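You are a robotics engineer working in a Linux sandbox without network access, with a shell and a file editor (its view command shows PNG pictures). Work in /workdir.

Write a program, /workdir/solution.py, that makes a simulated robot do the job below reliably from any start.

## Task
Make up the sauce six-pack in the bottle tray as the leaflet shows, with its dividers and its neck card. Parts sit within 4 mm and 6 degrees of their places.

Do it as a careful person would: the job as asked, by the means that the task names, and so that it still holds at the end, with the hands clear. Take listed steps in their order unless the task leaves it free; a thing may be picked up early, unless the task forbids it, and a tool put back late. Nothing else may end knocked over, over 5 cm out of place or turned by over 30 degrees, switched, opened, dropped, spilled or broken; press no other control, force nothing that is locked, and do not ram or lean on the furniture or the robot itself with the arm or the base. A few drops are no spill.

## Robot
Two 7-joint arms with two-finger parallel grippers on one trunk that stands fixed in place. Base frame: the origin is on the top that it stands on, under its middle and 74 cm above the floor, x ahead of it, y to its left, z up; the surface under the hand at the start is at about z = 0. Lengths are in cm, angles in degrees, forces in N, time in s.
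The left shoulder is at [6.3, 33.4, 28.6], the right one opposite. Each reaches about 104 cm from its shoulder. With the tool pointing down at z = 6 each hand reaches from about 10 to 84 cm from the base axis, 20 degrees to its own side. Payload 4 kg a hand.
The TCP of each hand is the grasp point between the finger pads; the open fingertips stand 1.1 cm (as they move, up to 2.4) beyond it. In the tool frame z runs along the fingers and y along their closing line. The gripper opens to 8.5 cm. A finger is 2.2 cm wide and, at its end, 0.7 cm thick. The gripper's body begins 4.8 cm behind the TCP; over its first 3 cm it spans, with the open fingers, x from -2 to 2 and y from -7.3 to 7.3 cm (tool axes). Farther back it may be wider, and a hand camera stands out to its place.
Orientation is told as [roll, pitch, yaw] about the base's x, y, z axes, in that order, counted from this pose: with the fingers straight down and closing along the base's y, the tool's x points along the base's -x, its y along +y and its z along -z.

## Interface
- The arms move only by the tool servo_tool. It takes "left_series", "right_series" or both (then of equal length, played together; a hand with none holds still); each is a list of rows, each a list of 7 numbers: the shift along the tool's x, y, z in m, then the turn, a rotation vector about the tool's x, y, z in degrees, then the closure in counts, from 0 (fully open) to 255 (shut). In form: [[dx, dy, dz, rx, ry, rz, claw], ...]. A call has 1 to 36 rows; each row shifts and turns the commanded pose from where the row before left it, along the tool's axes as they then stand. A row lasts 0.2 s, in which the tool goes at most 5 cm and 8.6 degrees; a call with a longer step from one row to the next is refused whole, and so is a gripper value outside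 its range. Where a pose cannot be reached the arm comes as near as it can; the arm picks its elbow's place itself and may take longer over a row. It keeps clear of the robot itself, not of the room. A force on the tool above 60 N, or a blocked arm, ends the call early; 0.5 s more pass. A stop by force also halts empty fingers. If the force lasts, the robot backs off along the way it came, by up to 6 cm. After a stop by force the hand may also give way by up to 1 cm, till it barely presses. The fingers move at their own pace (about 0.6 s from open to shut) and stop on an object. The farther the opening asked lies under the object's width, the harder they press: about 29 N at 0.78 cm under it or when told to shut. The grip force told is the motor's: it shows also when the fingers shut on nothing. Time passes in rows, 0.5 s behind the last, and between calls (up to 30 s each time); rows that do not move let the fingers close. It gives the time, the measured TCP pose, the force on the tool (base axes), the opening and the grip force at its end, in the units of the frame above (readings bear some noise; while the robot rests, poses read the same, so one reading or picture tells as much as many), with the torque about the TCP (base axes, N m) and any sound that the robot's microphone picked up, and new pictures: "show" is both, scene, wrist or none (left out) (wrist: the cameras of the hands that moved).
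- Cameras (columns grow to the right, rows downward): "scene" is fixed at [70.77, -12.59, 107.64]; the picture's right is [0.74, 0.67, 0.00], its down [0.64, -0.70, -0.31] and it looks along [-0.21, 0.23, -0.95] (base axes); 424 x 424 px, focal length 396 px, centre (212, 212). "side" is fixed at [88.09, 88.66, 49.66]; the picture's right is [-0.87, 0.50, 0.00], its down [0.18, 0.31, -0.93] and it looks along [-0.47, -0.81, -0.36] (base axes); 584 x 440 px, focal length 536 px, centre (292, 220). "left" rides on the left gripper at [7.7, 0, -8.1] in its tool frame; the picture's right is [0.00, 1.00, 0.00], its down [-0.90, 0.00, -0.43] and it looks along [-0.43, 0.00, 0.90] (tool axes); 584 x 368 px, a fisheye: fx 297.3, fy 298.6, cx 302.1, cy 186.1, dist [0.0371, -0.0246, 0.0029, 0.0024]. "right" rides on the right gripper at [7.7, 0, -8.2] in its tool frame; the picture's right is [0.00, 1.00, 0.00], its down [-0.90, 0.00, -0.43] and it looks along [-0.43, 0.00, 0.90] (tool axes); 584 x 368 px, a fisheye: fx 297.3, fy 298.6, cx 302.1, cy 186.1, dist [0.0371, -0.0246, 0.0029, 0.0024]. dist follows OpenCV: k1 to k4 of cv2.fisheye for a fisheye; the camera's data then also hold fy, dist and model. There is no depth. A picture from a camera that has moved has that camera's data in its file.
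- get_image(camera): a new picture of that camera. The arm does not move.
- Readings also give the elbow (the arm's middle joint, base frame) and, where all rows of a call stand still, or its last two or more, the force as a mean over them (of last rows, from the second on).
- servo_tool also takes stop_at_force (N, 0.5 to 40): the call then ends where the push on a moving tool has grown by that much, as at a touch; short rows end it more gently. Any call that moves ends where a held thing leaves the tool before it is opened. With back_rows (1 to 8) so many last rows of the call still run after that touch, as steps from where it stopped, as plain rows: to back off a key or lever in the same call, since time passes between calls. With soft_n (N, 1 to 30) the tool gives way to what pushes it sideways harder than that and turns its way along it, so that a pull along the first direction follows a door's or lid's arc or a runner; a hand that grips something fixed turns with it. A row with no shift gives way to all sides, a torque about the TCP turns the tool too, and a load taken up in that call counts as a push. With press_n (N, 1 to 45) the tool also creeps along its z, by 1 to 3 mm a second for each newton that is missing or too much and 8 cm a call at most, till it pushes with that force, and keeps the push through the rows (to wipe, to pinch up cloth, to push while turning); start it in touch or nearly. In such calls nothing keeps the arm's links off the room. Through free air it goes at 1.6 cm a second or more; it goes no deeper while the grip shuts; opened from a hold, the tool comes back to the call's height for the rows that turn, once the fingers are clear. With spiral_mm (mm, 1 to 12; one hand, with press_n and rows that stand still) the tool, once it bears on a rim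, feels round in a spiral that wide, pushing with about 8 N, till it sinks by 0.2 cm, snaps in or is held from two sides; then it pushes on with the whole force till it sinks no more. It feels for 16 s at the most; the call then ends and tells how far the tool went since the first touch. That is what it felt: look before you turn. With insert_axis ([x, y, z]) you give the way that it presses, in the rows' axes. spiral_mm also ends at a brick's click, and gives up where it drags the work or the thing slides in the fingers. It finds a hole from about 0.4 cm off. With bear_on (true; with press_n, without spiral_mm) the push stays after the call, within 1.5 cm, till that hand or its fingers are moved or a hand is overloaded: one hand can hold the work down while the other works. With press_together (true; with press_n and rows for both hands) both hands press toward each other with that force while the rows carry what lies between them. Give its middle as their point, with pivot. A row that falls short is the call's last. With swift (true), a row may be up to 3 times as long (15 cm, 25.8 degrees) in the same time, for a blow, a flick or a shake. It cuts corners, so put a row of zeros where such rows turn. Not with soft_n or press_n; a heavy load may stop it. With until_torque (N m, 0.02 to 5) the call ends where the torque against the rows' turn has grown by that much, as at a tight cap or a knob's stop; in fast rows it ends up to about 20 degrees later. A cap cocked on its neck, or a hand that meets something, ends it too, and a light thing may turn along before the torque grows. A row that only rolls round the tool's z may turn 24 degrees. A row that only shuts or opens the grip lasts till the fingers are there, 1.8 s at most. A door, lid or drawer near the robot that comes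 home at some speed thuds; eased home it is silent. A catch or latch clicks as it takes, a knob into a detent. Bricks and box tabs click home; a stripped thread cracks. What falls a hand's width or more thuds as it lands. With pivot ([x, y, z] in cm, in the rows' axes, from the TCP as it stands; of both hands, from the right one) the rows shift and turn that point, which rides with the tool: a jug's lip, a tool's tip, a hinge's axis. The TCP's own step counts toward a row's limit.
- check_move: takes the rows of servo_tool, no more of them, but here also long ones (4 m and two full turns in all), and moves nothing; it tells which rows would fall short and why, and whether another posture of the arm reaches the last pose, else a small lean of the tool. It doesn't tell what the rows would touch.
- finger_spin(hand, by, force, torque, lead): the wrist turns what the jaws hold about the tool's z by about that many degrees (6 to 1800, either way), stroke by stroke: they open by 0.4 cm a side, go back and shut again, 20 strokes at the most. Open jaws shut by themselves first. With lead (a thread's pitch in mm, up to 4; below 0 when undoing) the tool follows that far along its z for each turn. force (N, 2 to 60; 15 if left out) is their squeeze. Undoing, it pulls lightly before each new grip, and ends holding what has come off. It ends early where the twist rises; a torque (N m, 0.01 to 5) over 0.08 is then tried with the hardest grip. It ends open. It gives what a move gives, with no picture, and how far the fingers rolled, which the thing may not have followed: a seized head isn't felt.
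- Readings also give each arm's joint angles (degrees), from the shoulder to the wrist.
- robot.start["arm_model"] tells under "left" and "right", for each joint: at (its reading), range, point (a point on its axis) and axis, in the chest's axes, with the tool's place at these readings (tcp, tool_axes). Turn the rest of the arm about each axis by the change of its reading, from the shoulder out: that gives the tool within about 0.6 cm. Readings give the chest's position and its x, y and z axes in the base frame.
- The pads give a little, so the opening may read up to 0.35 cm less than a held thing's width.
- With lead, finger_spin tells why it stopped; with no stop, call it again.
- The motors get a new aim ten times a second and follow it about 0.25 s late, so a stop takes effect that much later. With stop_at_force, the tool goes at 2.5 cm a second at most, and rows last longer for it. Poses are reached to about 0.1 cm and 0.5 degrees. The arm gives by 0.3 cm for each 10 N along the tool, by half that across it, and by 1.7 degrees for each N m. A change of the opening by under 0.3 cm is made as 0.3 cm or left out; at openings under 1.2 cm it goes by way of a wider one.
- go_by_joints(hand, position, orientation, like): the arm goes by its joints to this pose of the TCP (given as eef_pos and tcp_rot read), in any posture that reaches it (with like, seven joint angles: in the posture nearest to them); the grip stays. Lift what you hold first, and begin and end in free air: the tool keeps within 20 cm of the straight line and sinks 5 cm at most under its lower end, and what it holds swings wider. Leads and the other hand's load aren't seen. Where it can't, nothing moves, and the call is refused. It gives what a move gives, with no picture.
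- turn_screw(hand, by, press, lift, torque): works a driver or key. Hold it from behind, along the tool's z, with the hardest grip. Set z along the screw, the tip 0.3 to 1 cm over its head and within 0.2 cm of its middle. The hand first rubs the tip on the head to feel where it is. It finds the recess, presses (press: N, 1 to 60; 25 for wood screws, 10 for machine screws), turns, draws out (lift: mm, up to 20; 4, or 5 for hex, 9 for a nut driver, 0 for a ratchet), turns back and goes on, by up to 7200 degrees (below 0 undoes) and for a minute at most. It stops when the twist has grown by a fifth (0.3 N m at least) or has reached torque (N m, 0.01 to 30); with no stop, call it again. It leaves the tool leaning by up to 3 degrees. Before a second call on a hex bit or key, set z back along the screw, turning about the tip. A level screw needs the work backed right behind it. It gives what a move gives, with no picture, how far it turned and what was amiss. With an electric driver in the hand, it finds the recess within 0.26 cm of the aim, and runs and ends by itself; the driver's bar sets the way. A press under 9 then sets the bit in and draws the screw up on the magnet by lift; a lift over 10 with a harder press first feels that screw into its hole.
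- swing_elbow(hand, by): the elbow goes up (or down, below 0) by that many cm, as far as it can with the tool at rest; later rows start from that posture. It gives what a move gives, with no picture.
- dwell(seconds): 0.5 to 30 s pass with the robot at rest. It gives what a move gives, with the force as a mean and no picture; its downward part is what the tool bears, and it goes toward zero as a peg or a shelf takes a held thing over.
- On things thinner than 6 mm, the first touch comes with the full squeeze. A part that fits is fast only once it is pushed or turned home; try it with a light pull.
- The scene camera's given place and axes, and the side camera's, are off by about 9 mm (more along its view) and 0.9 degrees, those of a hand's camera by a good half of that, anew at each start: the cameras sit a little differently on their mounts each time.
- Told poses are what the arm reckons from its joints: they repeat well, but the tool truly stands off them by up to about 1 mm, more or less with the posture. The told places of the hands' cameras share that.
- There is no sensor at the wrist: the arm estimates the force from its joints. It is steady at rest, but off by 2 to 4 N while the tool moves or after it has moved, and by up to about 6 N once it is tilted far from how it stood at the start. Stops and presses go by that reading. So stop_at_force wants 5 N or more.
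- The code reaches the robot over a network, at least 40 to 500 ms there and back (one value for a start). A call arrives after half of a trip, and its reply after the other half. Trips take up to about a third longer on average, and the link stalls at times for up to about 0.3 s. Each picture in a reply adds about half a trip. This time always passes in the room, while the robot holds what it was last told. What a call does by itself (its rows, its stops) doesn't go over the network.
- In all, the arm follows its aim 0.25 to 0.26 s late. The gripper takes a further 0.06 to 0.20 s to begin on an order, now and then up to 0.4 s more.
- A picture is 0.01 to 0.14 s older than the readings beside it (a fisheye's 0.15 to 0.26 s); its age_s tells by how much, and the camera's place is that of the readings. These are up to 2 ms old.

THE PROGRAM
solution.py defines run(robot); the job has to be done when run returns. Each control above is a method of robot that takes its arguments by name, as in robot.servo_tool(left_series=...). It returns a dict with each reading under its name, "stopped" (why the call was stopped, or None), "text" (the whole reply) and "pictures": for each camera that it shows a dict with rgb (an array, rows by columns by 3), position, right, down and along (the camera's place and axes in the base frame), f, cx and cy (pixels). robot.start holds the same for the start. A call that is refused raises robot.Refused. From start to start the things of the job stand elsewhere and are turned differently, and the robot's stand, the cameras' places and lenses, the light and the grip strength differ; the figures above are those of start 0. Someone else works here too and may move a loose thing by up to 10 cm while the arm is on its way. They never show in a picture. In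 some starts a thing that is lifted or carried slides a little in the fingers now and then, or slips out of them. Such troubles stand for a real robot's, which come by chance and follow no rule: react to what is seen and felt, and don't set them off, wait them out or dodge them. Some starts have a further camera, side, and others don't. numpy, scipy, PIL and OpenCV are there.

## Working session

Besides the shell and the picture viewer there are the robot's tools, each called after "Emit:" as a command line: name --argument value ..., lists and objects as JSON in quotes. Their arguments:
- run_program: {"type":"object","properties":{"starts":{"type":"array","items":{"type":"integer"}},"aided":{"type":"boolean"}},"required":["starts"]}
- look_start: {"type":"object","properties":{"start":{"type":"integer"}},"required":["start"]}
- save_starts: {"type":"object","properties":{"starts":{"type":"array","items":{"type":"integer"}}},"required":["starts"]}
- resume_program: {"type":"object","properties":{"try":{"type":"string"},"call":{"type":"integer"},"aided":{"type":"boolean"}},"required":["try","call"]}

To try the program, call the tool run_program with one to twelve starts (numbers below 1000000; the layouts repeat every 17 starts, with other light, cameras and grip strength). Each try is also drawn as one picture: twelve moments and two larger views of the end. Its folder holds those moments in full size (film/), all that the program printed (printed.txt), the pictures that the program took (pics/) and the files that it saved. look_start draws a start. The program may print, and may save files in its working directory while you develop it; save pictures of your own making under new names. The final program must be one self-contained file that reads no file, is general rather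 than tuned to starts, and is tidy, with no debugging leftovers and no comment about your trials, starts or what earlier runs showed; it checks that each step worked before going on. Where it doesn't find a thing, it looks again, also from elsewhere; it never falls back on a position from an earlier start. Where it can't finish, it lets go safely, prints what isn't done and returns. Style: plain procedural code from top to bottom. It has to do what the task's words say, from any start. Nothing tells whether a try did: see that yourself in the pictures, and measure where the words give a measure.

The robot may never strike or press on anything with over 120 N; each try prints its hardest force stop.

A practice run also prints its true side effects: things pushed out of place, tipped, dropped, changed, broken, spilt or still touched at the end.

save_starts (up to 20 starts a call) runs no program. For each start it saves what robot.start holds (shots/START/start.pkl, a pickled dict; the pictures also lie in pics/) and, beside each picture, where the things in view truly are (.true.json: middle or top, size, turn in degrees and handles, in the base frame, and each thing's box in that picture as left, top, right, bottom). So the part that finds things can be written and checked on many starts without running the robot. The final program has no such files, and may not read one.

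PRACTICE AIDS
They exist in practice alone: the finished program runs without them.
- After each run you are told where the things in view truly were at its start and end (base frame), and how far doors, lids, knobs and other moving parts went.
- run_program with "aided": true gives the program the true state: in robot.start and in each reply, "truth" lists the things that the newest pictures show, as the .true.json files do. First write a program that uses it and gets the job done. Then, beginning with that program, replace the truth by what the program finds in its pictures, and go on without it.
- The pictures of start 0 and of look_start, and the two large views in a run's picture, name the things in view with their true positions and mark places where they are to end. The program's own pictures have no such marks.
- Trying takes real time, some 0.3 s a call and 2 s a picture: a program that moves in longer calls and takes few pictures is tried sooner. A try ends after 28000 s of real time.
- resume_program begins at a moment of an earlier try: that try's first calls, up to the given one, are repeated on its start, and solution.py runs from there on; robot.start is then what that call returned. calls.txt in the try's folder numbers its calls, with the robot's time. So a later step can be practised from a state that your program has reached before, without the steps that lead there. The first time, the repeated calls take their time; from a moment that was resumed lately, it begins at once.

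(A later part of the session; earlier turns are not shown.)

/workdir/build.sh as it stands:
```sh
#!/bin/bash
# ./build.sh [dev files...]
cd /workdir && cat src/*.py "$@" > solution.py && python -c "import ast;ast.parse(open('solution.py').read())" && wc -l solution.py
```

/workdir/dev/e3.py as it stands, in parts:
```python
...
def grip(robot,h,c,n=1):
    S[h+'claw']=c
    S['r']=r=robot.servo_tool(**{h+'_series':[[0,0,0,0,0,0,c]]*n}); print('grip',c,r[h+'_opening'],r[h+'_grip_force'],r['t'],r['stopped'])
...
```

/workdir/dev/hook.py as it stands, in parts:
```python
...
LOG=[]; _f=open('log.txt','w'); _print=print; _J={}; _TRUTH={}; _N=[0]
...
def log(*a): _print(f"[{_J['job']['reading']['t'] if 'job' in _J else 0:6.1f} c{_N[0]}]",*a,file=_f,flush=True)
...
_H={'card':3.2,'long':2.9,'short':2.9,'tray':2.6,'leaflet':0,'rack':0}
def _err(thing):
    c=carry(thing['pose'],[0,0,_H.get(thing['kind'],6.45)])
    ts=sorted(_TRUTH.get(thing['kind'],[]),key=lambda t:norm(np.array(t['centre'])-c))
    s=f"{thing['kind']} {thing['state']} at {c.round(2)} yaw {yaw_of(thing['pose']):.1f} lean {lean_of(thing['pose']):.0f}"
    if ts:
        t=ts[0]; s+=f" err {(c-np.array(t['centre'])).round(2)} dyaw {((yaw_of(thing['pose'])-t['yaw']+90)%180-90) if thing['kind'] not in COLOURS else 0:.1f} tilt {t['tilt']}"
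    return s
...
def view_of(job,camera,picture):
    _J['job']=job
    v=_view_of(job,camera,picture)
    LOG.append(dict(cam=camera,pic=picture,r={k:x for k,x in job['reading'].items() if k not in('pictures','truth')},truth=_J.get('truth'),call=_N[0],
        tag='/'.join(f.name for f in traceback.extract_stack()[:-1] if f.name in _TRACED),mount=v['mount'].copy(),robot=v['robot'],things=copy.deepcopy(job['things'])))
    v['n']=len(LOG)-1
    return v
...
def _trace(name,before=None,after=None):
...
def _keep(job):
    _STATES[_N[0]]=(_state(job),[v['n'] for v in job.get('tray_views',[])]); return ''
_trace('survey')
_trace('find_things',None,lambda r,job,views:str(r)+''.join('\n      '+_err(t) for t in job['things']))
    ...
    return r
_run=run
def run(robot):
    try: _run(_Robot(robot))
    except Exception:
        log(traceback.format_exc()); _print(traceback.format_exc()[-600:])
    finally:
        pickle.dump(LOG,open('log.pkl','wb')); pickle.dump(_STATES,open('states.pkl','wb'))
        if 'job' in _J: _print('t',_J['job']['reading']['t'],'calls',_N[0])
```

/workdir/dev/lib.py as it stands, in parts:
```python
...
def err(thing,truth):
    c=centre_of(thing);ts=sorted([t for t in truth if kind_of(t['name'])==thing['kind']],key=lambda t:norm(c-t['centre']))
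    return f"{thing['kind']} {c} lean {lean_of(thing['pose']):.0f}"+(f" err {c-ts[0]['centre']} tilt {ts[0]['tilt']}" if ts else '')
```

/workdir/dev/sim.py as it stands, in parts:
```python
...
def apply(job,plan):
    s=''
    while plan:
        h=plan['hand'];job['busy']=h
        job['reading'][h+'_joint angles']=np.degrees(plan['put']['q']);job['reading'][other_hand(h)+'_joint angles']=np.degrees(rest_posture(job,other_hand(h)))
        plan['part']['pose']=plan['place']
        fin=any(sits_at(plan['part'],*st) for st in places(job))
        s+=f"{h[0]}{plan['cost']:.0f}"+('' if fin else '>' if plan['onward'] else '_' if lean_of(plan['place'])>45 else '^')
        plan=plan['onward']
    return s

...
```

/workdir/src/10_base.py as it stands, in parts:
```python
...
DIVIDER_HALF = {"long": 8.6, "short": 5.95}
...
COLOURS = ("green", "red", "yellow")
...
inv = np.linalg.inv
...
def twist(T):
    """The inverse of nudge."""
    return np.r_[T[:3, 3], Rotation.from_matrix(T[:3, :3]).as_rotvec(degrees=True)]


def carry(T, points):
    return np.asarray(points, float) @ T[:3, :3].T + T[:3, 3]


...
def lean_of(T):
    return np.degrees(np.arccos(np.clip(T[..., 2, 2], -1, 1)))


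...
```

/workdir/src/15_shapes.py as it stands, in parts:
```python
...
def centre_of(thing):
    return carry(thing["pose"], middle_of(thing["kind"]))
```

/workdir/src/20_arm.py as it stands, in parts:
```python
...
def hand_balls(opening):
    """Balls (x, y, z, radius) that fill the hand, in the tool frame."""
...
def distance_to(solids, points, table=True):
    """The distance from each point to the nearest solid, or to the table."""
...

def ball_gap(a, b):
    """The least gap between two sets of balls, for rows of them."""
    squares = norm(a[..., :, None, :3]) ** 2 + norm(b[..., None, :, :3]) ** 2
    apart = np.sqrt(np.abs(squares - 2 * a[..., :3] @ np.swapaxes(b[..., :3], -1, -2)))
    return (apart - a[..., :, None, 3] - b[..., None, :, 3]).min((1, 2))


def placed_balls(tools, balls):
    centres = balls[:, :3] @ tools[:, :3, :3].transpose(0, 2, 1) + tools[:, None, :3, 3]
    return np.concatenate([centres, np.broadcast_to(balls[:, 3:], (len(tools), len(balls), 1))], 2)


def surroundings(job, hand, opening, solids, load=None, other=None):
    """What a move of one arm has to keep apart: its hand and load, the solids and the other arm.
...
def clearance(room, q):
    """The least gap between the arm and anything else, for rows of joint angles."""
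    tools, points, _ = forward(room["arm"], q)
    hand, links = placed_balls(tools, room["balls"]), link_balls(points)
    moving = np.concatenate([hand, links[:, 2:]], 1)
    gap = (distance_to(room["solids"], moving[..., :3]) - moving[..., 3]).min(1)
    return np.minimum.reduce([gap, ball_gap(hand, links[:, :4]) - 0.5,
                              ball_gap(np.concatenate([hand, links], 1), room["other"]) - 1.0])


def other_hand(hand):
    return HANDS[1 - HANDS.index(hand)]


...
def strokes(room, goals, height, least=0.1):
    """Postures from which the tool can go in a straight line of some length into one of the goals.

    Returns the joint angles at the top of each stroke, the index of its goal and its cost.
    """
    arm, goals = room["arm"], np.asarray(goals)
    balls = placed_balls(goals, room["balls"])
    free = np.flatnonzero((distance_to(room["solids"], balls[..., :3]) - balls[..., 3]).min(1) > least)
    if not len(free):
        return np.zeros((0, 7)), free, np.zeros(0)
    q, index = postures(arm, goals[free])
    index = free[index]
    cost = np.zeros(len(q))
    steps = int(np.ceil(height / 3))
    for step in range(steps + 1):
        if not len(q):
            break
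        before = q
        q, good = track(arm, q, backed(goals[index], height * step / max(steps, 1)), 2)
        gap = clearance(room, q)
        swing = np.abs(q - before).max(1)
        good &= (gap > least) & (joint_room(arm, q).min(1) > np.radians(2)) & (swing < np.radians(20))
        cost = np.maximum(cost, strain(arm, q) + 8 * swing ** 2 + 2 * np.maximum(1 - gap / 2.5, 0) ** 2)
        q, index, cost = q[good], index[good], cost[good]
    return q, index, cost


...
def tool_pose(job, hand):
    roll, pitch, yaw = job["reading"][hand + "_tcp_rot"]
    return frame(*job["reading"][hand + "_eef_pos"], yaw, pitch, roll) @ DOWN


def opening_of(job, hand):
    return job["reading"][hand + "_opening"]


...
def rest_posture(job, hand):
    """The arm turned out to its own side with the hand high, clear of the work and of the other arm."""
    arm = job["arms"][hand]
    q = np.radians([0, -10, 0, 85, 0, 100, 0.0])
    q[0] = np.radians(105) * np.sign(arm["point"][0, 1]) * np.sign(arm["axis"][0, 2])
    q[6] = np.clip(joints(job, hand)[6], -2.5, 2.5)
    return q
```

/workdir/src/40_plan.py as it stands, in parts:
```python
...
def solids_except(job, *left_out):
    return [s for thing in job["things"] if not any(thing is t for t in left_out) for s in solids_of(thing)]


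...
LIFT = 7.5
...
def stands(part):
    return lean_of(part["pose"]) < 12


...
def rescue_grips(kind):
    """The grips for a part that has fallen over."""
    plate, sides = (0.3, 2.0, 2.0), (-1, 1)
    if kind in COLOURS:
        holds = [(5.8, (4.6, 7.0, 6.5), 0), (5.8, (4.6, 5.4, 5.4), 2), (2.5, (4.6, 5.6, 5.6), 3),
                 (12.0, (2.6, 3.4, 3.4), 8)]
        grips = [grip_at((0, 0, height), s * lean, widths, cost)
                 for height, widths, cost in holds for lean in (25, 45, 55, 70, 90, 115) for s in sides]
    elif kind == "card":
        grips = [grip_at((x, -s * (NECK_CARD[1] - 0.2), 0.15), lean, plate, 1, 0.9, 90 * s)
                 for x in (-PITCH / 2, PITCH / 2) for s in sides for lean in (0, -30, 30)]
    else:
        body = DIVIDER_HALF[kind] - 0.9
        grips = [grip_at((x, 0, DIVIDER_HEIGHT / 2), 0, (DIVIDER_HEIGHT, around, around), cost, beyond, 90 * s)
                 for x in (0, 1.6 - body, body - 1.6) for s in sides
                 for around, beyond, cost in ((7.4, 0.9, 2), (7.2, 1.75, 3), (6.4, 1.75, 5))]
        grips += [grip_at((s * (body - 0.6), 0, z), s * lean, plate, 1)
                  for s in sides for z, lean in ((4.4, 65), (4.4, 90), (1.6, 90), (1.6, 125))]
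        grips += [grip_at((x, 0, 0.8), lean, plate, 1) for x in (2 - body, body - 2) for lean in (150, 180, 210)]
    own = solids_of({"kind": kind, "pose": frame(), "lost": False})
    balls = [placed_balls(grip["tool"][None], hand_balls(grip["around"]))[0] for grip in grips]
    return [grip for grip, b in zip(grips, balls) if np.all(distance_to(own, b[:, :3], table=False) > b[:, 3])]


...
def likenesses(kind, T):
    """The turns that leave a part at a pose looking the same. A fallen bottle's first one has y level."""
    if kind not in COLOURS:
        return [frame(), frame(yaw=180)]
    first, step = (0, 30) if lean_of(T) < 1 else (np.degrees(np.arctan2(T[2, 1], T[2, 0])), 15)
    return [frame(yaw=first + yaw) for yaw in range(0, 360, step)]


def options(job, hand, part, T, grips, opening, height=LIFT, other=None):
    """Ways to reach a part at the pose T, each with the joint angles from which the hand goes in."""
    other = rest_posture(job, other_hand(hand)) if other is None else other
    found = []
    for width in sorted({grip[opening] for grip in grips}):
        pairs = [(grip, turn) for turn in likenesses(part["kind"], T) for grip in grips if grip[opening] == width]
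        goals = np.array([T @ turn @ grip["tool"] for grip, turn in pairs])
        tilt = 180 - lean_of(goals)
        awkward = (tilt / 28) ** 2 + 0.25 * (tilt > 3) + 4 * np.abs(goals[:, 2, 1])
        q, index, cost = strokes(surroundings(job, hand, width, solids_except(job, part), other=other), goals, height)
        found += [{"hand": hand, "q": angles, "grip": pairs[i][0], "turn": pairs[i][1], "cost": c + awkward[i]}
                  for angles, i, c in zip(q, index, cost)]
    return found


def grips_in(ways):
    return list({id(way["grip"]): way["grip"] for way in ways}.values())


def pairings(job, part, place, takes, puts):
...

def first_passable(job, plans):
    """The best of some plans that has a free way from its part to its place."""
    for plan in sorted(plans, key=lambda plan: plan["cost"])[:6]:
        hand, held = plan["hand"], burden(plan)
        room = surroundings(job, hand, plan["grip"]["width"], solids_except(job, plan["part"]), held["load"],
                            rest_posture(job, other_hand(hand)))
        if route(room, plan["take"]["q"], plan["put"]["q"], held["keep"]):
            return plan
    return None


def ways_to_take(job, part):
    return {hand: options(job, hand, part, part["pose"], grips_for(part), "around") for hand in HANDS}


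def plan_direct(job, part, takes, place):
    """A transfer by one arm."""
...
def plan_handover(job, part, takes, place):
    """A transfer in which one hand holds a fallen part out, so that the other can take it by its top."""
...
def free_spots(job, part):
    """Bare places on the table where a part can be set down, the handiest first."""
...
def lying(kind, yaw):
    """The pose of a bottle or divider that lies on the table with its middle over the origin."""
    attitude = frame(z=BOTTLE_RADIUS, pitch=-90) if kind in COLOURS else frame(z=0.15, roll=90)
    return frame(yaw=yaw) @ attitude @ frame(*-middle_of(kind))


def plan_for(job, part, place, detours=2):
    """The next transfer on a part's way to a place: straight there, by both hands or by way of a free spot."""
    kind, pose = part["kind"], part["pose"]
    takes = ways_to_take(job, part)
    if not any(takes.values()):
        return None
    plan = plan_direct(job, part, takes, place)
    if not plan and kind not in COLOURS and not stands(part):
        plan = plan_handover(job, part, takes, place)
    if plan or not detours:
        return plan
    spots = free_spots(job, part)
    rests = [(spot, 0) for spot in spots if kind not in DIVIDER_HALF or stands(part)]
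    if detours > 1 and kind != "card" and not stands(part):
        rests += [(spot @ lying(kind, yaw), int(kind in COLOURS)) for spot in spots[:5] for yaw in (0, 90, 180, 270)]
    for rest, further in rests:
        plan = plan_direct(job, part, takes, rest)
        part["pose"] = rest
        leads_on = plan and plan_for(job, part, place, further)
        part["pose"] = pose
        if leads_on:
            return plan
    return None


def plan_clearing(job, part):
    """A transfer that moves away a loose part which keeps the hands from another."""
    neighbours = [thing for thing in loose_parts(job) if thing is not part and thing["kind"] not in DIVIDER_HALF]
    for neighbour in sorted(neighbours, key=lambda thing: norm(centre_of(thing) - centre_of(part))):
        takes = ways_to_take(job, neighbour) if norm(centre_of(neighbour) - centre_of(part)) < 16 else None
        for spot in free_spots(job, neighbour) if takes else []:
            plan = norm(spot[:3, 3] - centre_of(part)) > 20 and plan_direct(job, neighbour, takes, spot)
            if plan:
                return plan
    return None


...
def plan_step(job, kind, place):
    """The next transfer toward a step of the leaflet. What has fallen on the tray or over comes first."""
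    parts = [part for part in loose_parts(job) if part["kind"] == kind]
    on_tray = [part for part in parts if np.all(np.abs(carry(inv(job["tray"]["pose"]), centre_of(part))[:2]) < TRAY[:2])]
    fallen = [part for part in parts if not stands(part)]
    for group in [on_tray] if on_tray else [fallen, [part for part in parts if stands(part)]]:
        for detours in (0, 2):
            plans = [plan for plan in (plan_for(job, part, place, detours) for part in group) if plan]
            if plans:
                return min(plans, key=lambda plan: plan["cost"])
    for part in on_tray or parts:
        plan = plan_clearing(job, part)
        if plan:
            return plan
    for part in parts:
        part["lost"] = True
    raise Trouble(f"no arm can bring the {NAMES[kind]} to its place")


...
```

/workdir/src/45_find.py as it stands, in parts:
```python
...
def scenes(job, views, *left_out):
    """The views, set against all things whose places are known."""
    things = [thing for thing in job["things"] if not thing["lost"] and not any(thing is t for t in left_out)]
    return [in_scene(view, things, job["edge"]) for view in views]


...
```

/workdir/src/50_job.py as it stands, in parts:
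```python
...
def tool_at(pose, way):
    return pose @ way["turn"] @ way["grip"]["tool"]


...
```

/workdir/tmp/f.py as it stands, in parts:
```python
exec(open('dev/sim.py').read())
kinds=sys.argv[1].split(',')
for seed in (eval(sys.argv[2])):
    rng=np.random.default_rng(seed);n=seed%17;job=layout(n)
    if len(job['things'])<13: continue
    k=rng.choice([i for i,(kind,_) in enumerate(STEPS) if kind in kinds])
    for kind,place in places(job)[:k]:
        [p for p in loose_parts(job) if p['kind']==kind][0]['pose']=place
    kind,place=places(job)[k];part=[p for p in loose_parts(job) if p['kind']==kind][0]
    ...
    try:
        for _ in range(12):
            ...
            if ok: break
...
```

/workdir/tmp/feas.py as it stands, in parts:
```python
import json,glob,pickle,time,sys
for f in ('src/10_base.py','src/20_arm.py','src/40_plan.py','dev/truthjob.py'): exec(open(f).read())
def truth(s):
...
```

```bash
cd /workdir && python - <<'E'
p='src/40_plan.py';s=open(p).read()
a=s.index('def options(');b=s.index('def grips_in')
s=s[:a]+'''def options(job, hand, part, T, grips, opening, height=LIFT, other=None):
    """Ways to reach a part at the pose T, each with the joint angles from which the hand goes in."""
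    other = rest_posture(job, other_hand(hand)) if other is None else other
    found = []
    for width, wide in sorted({(grip["width"], grip[opening]) for grip in grips}):
        room = surroundings(job, hand, wide, solids_except(job, part), other=other)
        pairs = [(grip, turn) for turn in likenesses(part["kind"], T) for grip in grips
                 if (grip["width"], grip[opening]) == (width, wide)]
        goals = np.array([T @ turn @ grip["tool"] for grip, turn in pairs])
        shut = np.flatnonzero(ball_room(room["solids"], placed_balls(goals, hand_balls(width))) > 0)
        tilt = 180 - lean_of(goals)
        awkward = (tilt / 28) ** 2 + 0.25 * (tilt > 3) + 4 * np.abs(goals[:, 2, 1])
        q, index, cost = strokes(room, goals[shut], height)
        found += [{"hand": hand, "q": angles, "grip": pairs[i][0], "turn": pairs[i][1], "cost": c + awkward[i]}
                  for angles, i, c in zip(q, shut[index], cost)]
    return found


'''+s[b:]
a=s.index('def plan_for(');b=s.index('def plan_clearing')
s=s[:a]+'''def plan_detour(job, part, takes, place, detours):
    """A transfer to a free spot from which a part gets on to its place."""
    kind, pose = part["kind"], part["pose"]
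    spots = free_spots(job, part)
    rests = [(spot, 0) for spot in spots if kind not in DIVIDER_HALF or stands(part)]
    if detours > 1 and kind != "card" and not stands(part):
        rests += [(spot @ lying(kind, yaw), int(kind in COLOURS)) for spot in spots[:5] for yaw in (0, 90, 180, 270)]
    best = None
    for rest, further in rests:
        plan = plan_direct(job, part, takes, rest)
        part["pose"] = rest
        rest_of_way = plan and plan_for(job, part, place, further)
        part["pose"] = pose
        if rest_of_way:
            plan["cost"] += rest_of_way["cost"] + 2
            best = cheapest([best, plan])
            if best["cost"] < 16 + 8 * further:
                break
    return best


def plan_for(job, part, place, detours=2):
    """The next transfer on a part's way to a place: straight there, by both hands or by way of a free spot."""
    takes = ways_to_take(job, part)
    if not any(takes.values()):
        return None
    plan = plan_direct(job, part, takes, place)
    if not plan and part["kind"] not in COLOURS and not stands(part):
        plan = plan_handover(job, part, takes, place)
    if detours and (not plan or plan["cost"] > 20):
        plan = cheapest([plan, plan_detour(job, part, takes, place, detours)])
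    return plan


'''+s[b:]
s=s.replace('''def first_passable(job, plans):''','''def cheapest(plans):
    return min(filter(None, plans), key=lambda plan: plan["cost"], default=None)


def first_passable(job, plans):''')
s=s.replace('''        for detours in (0, 2):
            plans = [plan for plan in (plan_for(job, part, place, detours) for part in group) if plan]
            if plans:
                return min(plans, key=lambda plan: plan["cost"])
''','''        plan = cheapest(plan_for(job, part, place) for part in group)
        if plan:
            return plan
''')
s=s.replace('(12.0, (2.6, 3.4, 3.4), 8)]','(12.0, (2.6, 3.4, 3.4), 20)]')
open(p,'w').write(s)
p='src/20_arm.py';s=open(p).read()
s=s.replace('''def ball_gap(a, b):''','''def ball_room(solids, balls):
    """The least gap between a set of balls and the solids or the table, for rows of them."""
    return (distance_to(solids, balls[..., :3]) - balls[..., 3]).min(1)


def ball_gap(a, b):''')
s=s.replace('''    moving = np.concatenate([hand, links[:, 2:]], 1)
    gap = (distance_to(room["solids"], moving[..., :3]) - moving[..., 3]).min(1)
    return np.minimum.reduce([gap, ball_gap(hand, links[:, :4]) - 0.5,
''','''    return np.minimum.reduce([ball_room(room["solids"], np.concatenate([hand, links[:, 2:]], 1)),
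                              ball_gap(hand, links[:, :4]) - 0.5,
''')
s=s.replace('''    balls = placed_balls(goals, room["balls"])
    free = np.flatnonzero((distance_to(room["solids"], balls[..., :3]) - balls[..., 3]).min(1) > least)
''','''    free = np.flatnonzero(ball_room(room["solids"], placed_balls(goals, room["balls"])) > least)
''')
open(p,'w').write(s)
p='dev/sim.py';s=open(p).read()
s=s.replace('''s+=f"{h[0]}{plan['cost']:.0f}"''','''s+=f"{h[0]}{plan['cost']:.0f}({plan['grip']['width']},{plan['grip']['around']})"''')
open(p,'w').write(s)
E
export OMP_NUM_THREADS=1 OPENBLAS_NUM_THREADS=1; (timeout 550 python tmp/f.py green,red,yellow 'range(0,68,2)' > tmp/c0.txt 2>&1 & timeout 550 python tmp/f.py green,red,yellow 'range(1,68,2)' > tmp/c1.txt 2>&1; wait); cat tmp/c0.txt tmp/c1.txt | sed 's/(2.6,5.0)//g' | cut -c1-110
```

```text
OK  0 yellow [52. 30.] l11(4.6,7.0)^ l1 6s
OK  2 yellow [ 26. -13.] l12(4.6,7.0)^ r3 7s
OK  4 yellow [59.  3.] r12(4.6,7.0)^ r1 10s
OK  6 red [27. -7.] l21(4.6,5.4)_ l11(4.6,7.0)^ l1 64s
OK  8 yellow [60.  9.] l11(4.6,7.0)^ l1 10s
OK  10 yellow [37. 22.] l16(4.6,7.0)^ r3 r1 8s
OK  12 red [14. -4.] l15(4.6,7.0)^ r4 8s
OK  16 red [21.  5.] r16(4.6,7.0)^ r2 8s
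OK  18 yellow [63. 14.] l11(4.6,7.0)^ l1 7s
OK  20 yellow [48. 24.] l11(4.6,7.0)^ l1 4s
OK  22 yellow [ 13. -14.] l14(4.6,7.0)^ r3 r2 13s
OK  24 red [12.  5.] r21(4.6,7.0)_ r10(4.6,7.0)^ r0 r3 17s
OK  26 yellow [14. 23.] r14(4.6,7.0)^ r1 5s
OK  28 red [59. 38.] l10(4.6,7.0)^ l1 6s
OK  30 green [45.  0.] r16(4.6,5.6)^ r1 r1 9s
OK  32 yellow [20. -4.] l17(4.6,7.0)_ r13(4.6,7.0)^ r1 26s
OK  34 green [50. 48.] l10(4.6,7.0)^ l1 l1 6s
OK  36 red [10.  6.] l20(4.6,7.0)_ r12(4.6,7.0)^ r1 r3 79s
OK  38 green [60. 47.] l11(4.6,7.0)^ l1 4s
OK  40 red [11. 11.] r19(4.6,7.0)_ r12(4.6,7.0)^ r2 13s
OK  42 green [45.  3.] l16(4.6,7.0)_ l10(4.6,7.0)^ l0 31s
OK  44 yellow [36. 38.] l15(4.6,7.0)^ r3 r1 6s
OK  46 red [ 20. -14.] l15(4.6,7.0)^ r4 7s
OK  50 yellow [28. 12.] l15(4.6,7.0)^ r3 8s
OK  52 yellow [61. 27.] l13(4.6,7.0)^ l1 2s
OK  54 green [61. 27.] l12(4.6,7.0)^ l0 2s
OK  56 red [57.  4.] l12(4.6,7.0)^ l2 r4 6s
OK  58 red [29. 41.] l15(4.6,7.0)^ r4 5s
OK  60 green [25.  8.] l12(4.6,7.0)^ l1 3s
OK  62 red [46. 42.] l15(4.6,5.4)^ l0 2s
OK  64 red [57. -3.] l11(4.6,7.0)^ l1 7s
OK  66 yellow [16.  5.] l18(4.6,7.0)_ r14(4.6,7.0)^ r1 18s
OK  1 red [62. 44.] l11(4.6,7.0)^ l1 l1 8s
OK  3 yellow [39. 41.] l11(4.6,7.0)^ l1 l1 12s
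OK  5 yellow [32.  7.] l20(4.6,5.6)_ l12(4.6,7.0)^ r3 12s
OK  7 yellow [19.  0.] l13(4.6,7.0)^ r3 3s
OK  9 red [ 3. 18.] r13(4.6,7.0)^ r1 r2 7s
OK  11 green [62. 54.] l15(4.6,5.6)^ l1 l1 8s
OK  13 yellow [39. 11.] l12(4.6,7.0)^ l1 4s
OK  15 yellow [ 7. 10.] r19(4.6,7.0)_ r11(4.6,7.0)^ r1 9s
OK  17 yellow [ 49. -12.] r14(4.6,7.0)^ r1 9s
OK  19 red [15.  8.] r16(4.6,7.0)^ r3 41s
OK  21 green [39. 59.] l13(4.6,7.0)^ l1 5s
OK  23 green [ 6. 16.] r23(4.6,5.6)_ l13(4.6,7.0)^ l1 185s
OK  25 red [60.  3.] l11(4.6,7.0)^ l1 7s
OK  27 green [21.  0.] r16(4.6,7.0)^ r1 r2 11s
OK  29 yellow [27. -8.] l13(4.6,7.0)^ r3 3s
OK  33 yellow [27. -6.] l12(4.6,7.0)^ r3 3s
OK  35 green [45. 43.] l14(4.6,7.0)_ l10(4.6,7.0)^ l1 l1 21s
OK  37 green [56. 60.] l11(4.6,7.0)^ l0 l1 5s
OK  39 yellow [25.  7.] l17(4.6,7.0)_ r14(4.6,7.0)^ r1 26s
OK  41 red [13. 12.] r18(4.6,7.0)^ r3 43s
OK  43 red [14. 34.] l29(2.6,3.4) 52s
OK  45 yellow [55. 35.] l11(4.6,7.0)^ l1 4s
OK  47 green [ 20. -20.] r15(4.6,7.0)^ r0 r1 4s
OK  49 green [29. -6.] l17(4.6,7.0)_ l12(4.6,7.0)^ l2 14s
OK  51 red [42. 27.] l11(4.6,7.0)^ l0 3s
OK  53 yellow [36. 20.] l13(4.6,7.0)^ l3 l3 8s
OK  55 yellow [61.  4.] l11(4.6,7.0)^ l1 4s
OK  57 green [13. 16.] r21(4.6,7.0)_ r12(4.6,7.0)^ r1 r2 13s
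OK  59 yellow [ 59. -13.] r12(4.6,7.0)^ r1 7s
OK  61 red [12.  6.] l13(4.6,7.0)^ l1 3s
OK  63 red [22. -0.] l15(4.6,7.0)^ l2 5s
```

```bash
cd /workdir && python - <<'E'
p='src/40_plan.py';s=open(p).read()
a=s.index('def plan_detour(');b=s.index('def plan_for')
s=s[:a]+'''def detours_for(job, part, takes, place, detours):
    """Transfers to free spots from which a part gets on to its place."""
    kind, pose = part["kind"], part["pose"]
    spots = free_spots(job, part)
    rests = [(spot, 0) for spot in spots if kind not in DIVIDER_HALF or stands(part)]
    if detours > 1 and kind != "card" and not stands(part):
        rests += [(spot @ lying(kind, yaw), int(kind in COLOURS)) for spot in spots[:5] for yaw in (0, 90, 180, 270)]
    for rest, further in rests:
        plan = plan_direct(job, part, takes, rest)
        part["pose"] = rest
        rest_of_way = plan and plan_for(job, part, place, further)
        part["pose"] = pose
        if rest_of_way:
            yield {**plan, "cost": plan["cost"] + rest_of_way["cost"] + 2}


'''+s[b:]
s=s.replace('''        plan = cheapest([plan, plan_detour(job, part, takes, place, detours)])''','''        plan = cheapest([plan, *itertools.islice(detours_for(job, part, takes, place, detours), 2 * detours - 1)])''')
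open(p,'w').write(s)
E
export OMP_NUM_THREADS=1 OPENBLAS_NUM_THREADS=1; (timeout 560 python tmp/f.py long,short 'range(100,134)' > tmp/c0.txt 2>&1 & timeout 560 python tmp/f.py card 'range(200,217)' > tmp/c1.txt 2>&1; wait); cat tmp/c0.txt tmp/c1.txt | sed 's/(2.6,5.0)//g' | cut -c1-130
```

```text
OK  100 short [31. 40.] l13(5.8,7.2)>r10(0.3,2.6) 6s
OK  101 long [29. 59.] l12(5.8,7.2)>r10(0.3,2.6) 21s
OK  102 short [ 37. -11.] l12(5.8,7.2)>r10(0.3,2.6) 0s
OK  103 short [ 18. -13.] l12(5.8,7.2)>r9(0.3,2.6) 0s
OK  104 short [27. 61.] l12(5.8,7.2)>r10(0.3,2.6) 5s
OK  105 long [ 36. -29.] l12(5.8,7.2)>r8(0.3,2.6) 1s
OK  106 short [ 32. -11.] l3(0.3,2.6) l2(0.3,3.0)^ l11(5.8,7.2)>r11(0.3,2.6) 1s
OK  107 long [24. 63.] l12(5.8,7.2)>r8(0.3,2.6) 6s
OK  108 long [62. 49.] l12(5.8,7.2)>r8(0.3,2.6) 8s
BAD 109 short [15. 46.] l4(0.3,2.6) l2(0.3,3.0)^ no arm can bring the short divider to its place 4s
OK  110 short [ 53. -28.] r12(5.8,7.2)>l9(0.3,2.6) 0s
BAD 111 short [46. 42.] l3(0.3,2.6) l1^ no arm can bring the short divider to its place 1s
OK  112 long [27. 58.] l12(5.8,7.2)>r8(0.3,2.6) 7s
OK  113 long [12. 18.] r12(5.8,7.2)>l7(0.3,2.6) 1s
OK  114 long [42. 50.] l12(5.8,7.2)>r9(0.3,2.6) 26s
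OK  115 short [ 22. -17.] l12(5.8,7.2)>r14(0.3,2.6) 0s
OK  117 long [26. 42.] l12(5.8,7.2)>r9(0.3,2.6) 4s
OK  118 short [19. 60.] l12(5.8,7.2)>r10(0.3,2.6) 5s
OK  119 short [ 38. -28.] l12(5.8,7.2)>r10(0.3,2.6) 0s
OK  120 long [37. -4.] l12(5.8,7.2)>r10(0.3,2.6) 1s
OK  121 long [38. 43.] l12(5.8,7.2)>r8(0.3,2.6) 4s
OK  122 short [ 34. -31.] l12(5.8,7.2)>r9(0.3,2.6) 0s
BAD 123 long [23. -4.] no arm can bring the long divider to its place 0s
OK  124 short [15. 57.] l14(5.8,7.2)>r14(0.3,2.6) 2s
OK  125 short [58. 55.] l12(5.8,7.2)>r10(0.3,2.6) 11s
OK  126 long [26. 62.] l12(5.8,7.2)>r10(0.3,2.6) 5s
OK  127 short [ 47. -31.] r12(5.8,7.2)>l9(0.3,2.6) 0s
OK  128 short [44. 42.] l13(5.8,7.2)>r14(0.3,2.6) 16s
OK  129 short [27. 40.] l17(5.8,6.4)>r10(0.3,2.6) 4s
OK  130 short [21. 21.] r13(5.8,7.2)>l13(0.3,2.6) 2s
BAD 131 short [14. 43.] l4(0.3,2.6) no arm can bring the short divider to its place 0s
OK  132 short [  2. -19.] l12(5.8,7.2)>r9(0.3,2.6) 0s
OK  200 card [ 24. -29.] l14(0.3,2.0)>r9(0.3,3.0) 1s
OK  202 card [13. 44.] l20(0.3,2.0)>r9(0.3,3.0) 22s
OK  203 card [ 7. 47.] r15(0.3,2.0)>l9(0.3,3.0) 1s
OK  204 card [59. -2.] r16(0.3,2.0)>l8(0.3,3.0) 1s
OK  205 card [ 35. -17.] l16(0.3,2.0)>r10(0.3,3.0) 1s
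BAD 206 card [ 6. 52.] no arm can bring the neck card to its place 0s
OK  207 card [ 51. -16.] l13(0.3,2.0)>r9(0.3,3.0) 1s
OK  208 card [ 40. -21.] r14(0.3,2.0)>l8(0.3,3.0) 1s
OK  209 card [12. 48.] l15(0.3,2.0)>r9(0.3,3.0) 2s
OK  210 card [26. 52.] r18(0.3,2.0)>l8(0.3,3.0) 17s
OK  211 card [12. 57.] l13(0.3,2.0)>r9(0.3,3.0) 3s
OK  212 card [ 52. -29.] r14(0.3,2.0)>l8(0.3,3.0) 0s
BAD 213 card [19. 46.] no arm can bring the neck card to its place 0s
OK  214 card [11. 45.] l16(0.3,2.0)>r9(0.3,3.0) 6s
OK  215 card [35.  7.] r15(0.3,2.0)>l8(0.3,3.0) 1s
OK  216 card [15. 65.] l16(0.3,2.0)>r9(0.3,3.0) 27s
```

```bash
cd /workdir && python - <<'E'
p='dev/hook.py';s=open(p).read()
s=s.replace('''s=f"{thing['kind']} {thing['state']} at''','''s=f"{thing['kind']}{' LOST' if thing['lost'] else ''} at''')
s=s.replace("c=carry(thing['pose'],[0,0,_H.get(thing['kind'],6.45)])","c=centre_of(thing)")
s=s.replace("mount=v['mount'].copy(),robot=v['robot'],","mount=v['mount'].copy(),")
a=s.index("_trace('survey')");b=s.index("_run=run")
s=s[:a]+'''def _plan(p):
    if not p: return None
    return (f"{p['hand']} cost {p['cost']:.1f} grip {p['grip']['width']},{p['grip']['around']} lean {180-lean_of(p['grip']['tool']):.0f} to {p['place'][:3,3]} lean {lean_of(p['place']):.0f} | "
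        +_err(p['part'])+(' ONWARD '+_plan(p['onward']) if p['onward'] else ''))
_trace('survey',None,lambda r,job:(_err(job['tray']),job['mounts']))
_trace('find_things',None,lambda r,job,views:str(r)+''.join('\\n      '+_err(t) for t in job['things']))
_trace('plan_step',lambda job,kind,*a:'======== '+kind+_keep(job),lambda p,*a:_plan(p))
_trace('approach',None,lambda r,job,plan:(bool(r),_err(plan['part'])))
_trace('take',None,lambda r,job,plan:opening_of(job,plan['hand']))
_trace('aim_at_tray',None,lambda r,job,plan:twist(inv(tool_at(plan['place'],plan['put']))@r))
_trace('lower',None,lambda r,job,plan,goal,*a:(r,twist(inv(goal)@tool_pose(job,plan['hand'])),job['reading'][plan['hand']+'_ft_force']))
_trace('sits_right',None,lambda r,job,part,hand:(bool(r),len(LOG)-1,_err(part)))
_trace('free_hands',lambda job,*a:_keep(job))
_trace('put_back',lambda job,*a:'')
_trace('find_again',lambda job,thing:_keep(job)+_err(thing),lambda r,job,thing:_err(thing))
_trace('locate',None,lambda r,job,thing,views,*a:(bool(r),[v['n'] for v in views]))
_trace('pack_is_whole',None,lambda r,job:r)
_fitted=fitted
def fitted(views,kind,*a,**k):
    r=_fitted(views,kind,*a,**k)
    if len(views)<7: log('    fitted',[v.get('n') for v in views],_err(r[0]),r[1],round(r[2],2))
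    return r
_is_gone=is_gone
def is_gone(job,thing,views):
    r=_is_gone(job,thing,views)
    if r: log('  GONE',[v.get('n') for v in views],_err(thing),evidence(scenes(job,views,thing),thing))
    return r
_sits=sits_right
_evidence=evidence
def sits_right(job,part,hand):
    global evidence
    def evidence(v,t):
        r=_evidence(v,t); log('    evidence',np.round(r,1)); return r
    try: return _sits(job,part,hand)
    finally: evidence=_evidence
'''+s[b:]
s=s.replace("if 'job' in _J: _print('t',_J['job']['reading']['t'],'calls',_N[0])","if 'job' in _J: _print('t',_J['job']['reading']['t'],'calls',_N[0],'cpu',round(time.process_time()))")
open(p,'w').write(s)
p='dev/sum.py';s=open(p).read()
s=s.replace("r'stopped|PRINT|find_again ->|REFUSED|Traceback|Error|approach -> \\((np\\.)?False|sits_right -> \\((np\\.)?False|final., False|find_things -> \\[.+\\]$'","r'stopped|PRINT|find_again ->|REFUSED|Traceback|Error|approach -> \\(False|sits_right -> \\(False|GONE|INJECT|put_back|ONWARD|plan_step -> .* grip (4.6|2.6,3.4)|find_things -> \\[.+\\]$'")
open(p,'w').write(s)
E
cat dev/sum.py; ./build.sh dev/hook.py
```

```text
import sys,glob,re
for d in sorted(glob.glob(f'/workdir/runs/{sys.argv[1]}_*'),key=lambda d:int(re.findall(r'\d+',d)[-1])):
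    print('##',d.split('/')[-1])
    try: t=open(d+'/log.txt').read().split('\n')
    except: continue
    for l in t:
        if re.search(r'stopped|PRINT|find_again ->|REFUSED|Traceback|Error|approach -> \(False|sits_right -> \(False|GONE|INJECT|put_back|ONWARD|plan_step -> .* grip (4.6|2.6,3.4)|find_things -> \[.+\]$',l): print('  ',l.replace('; the commanded pose is now the measured one','')[:int(sys.argv[2]) if len(sys.argv)>2 else 150])
1910 solution.py
```

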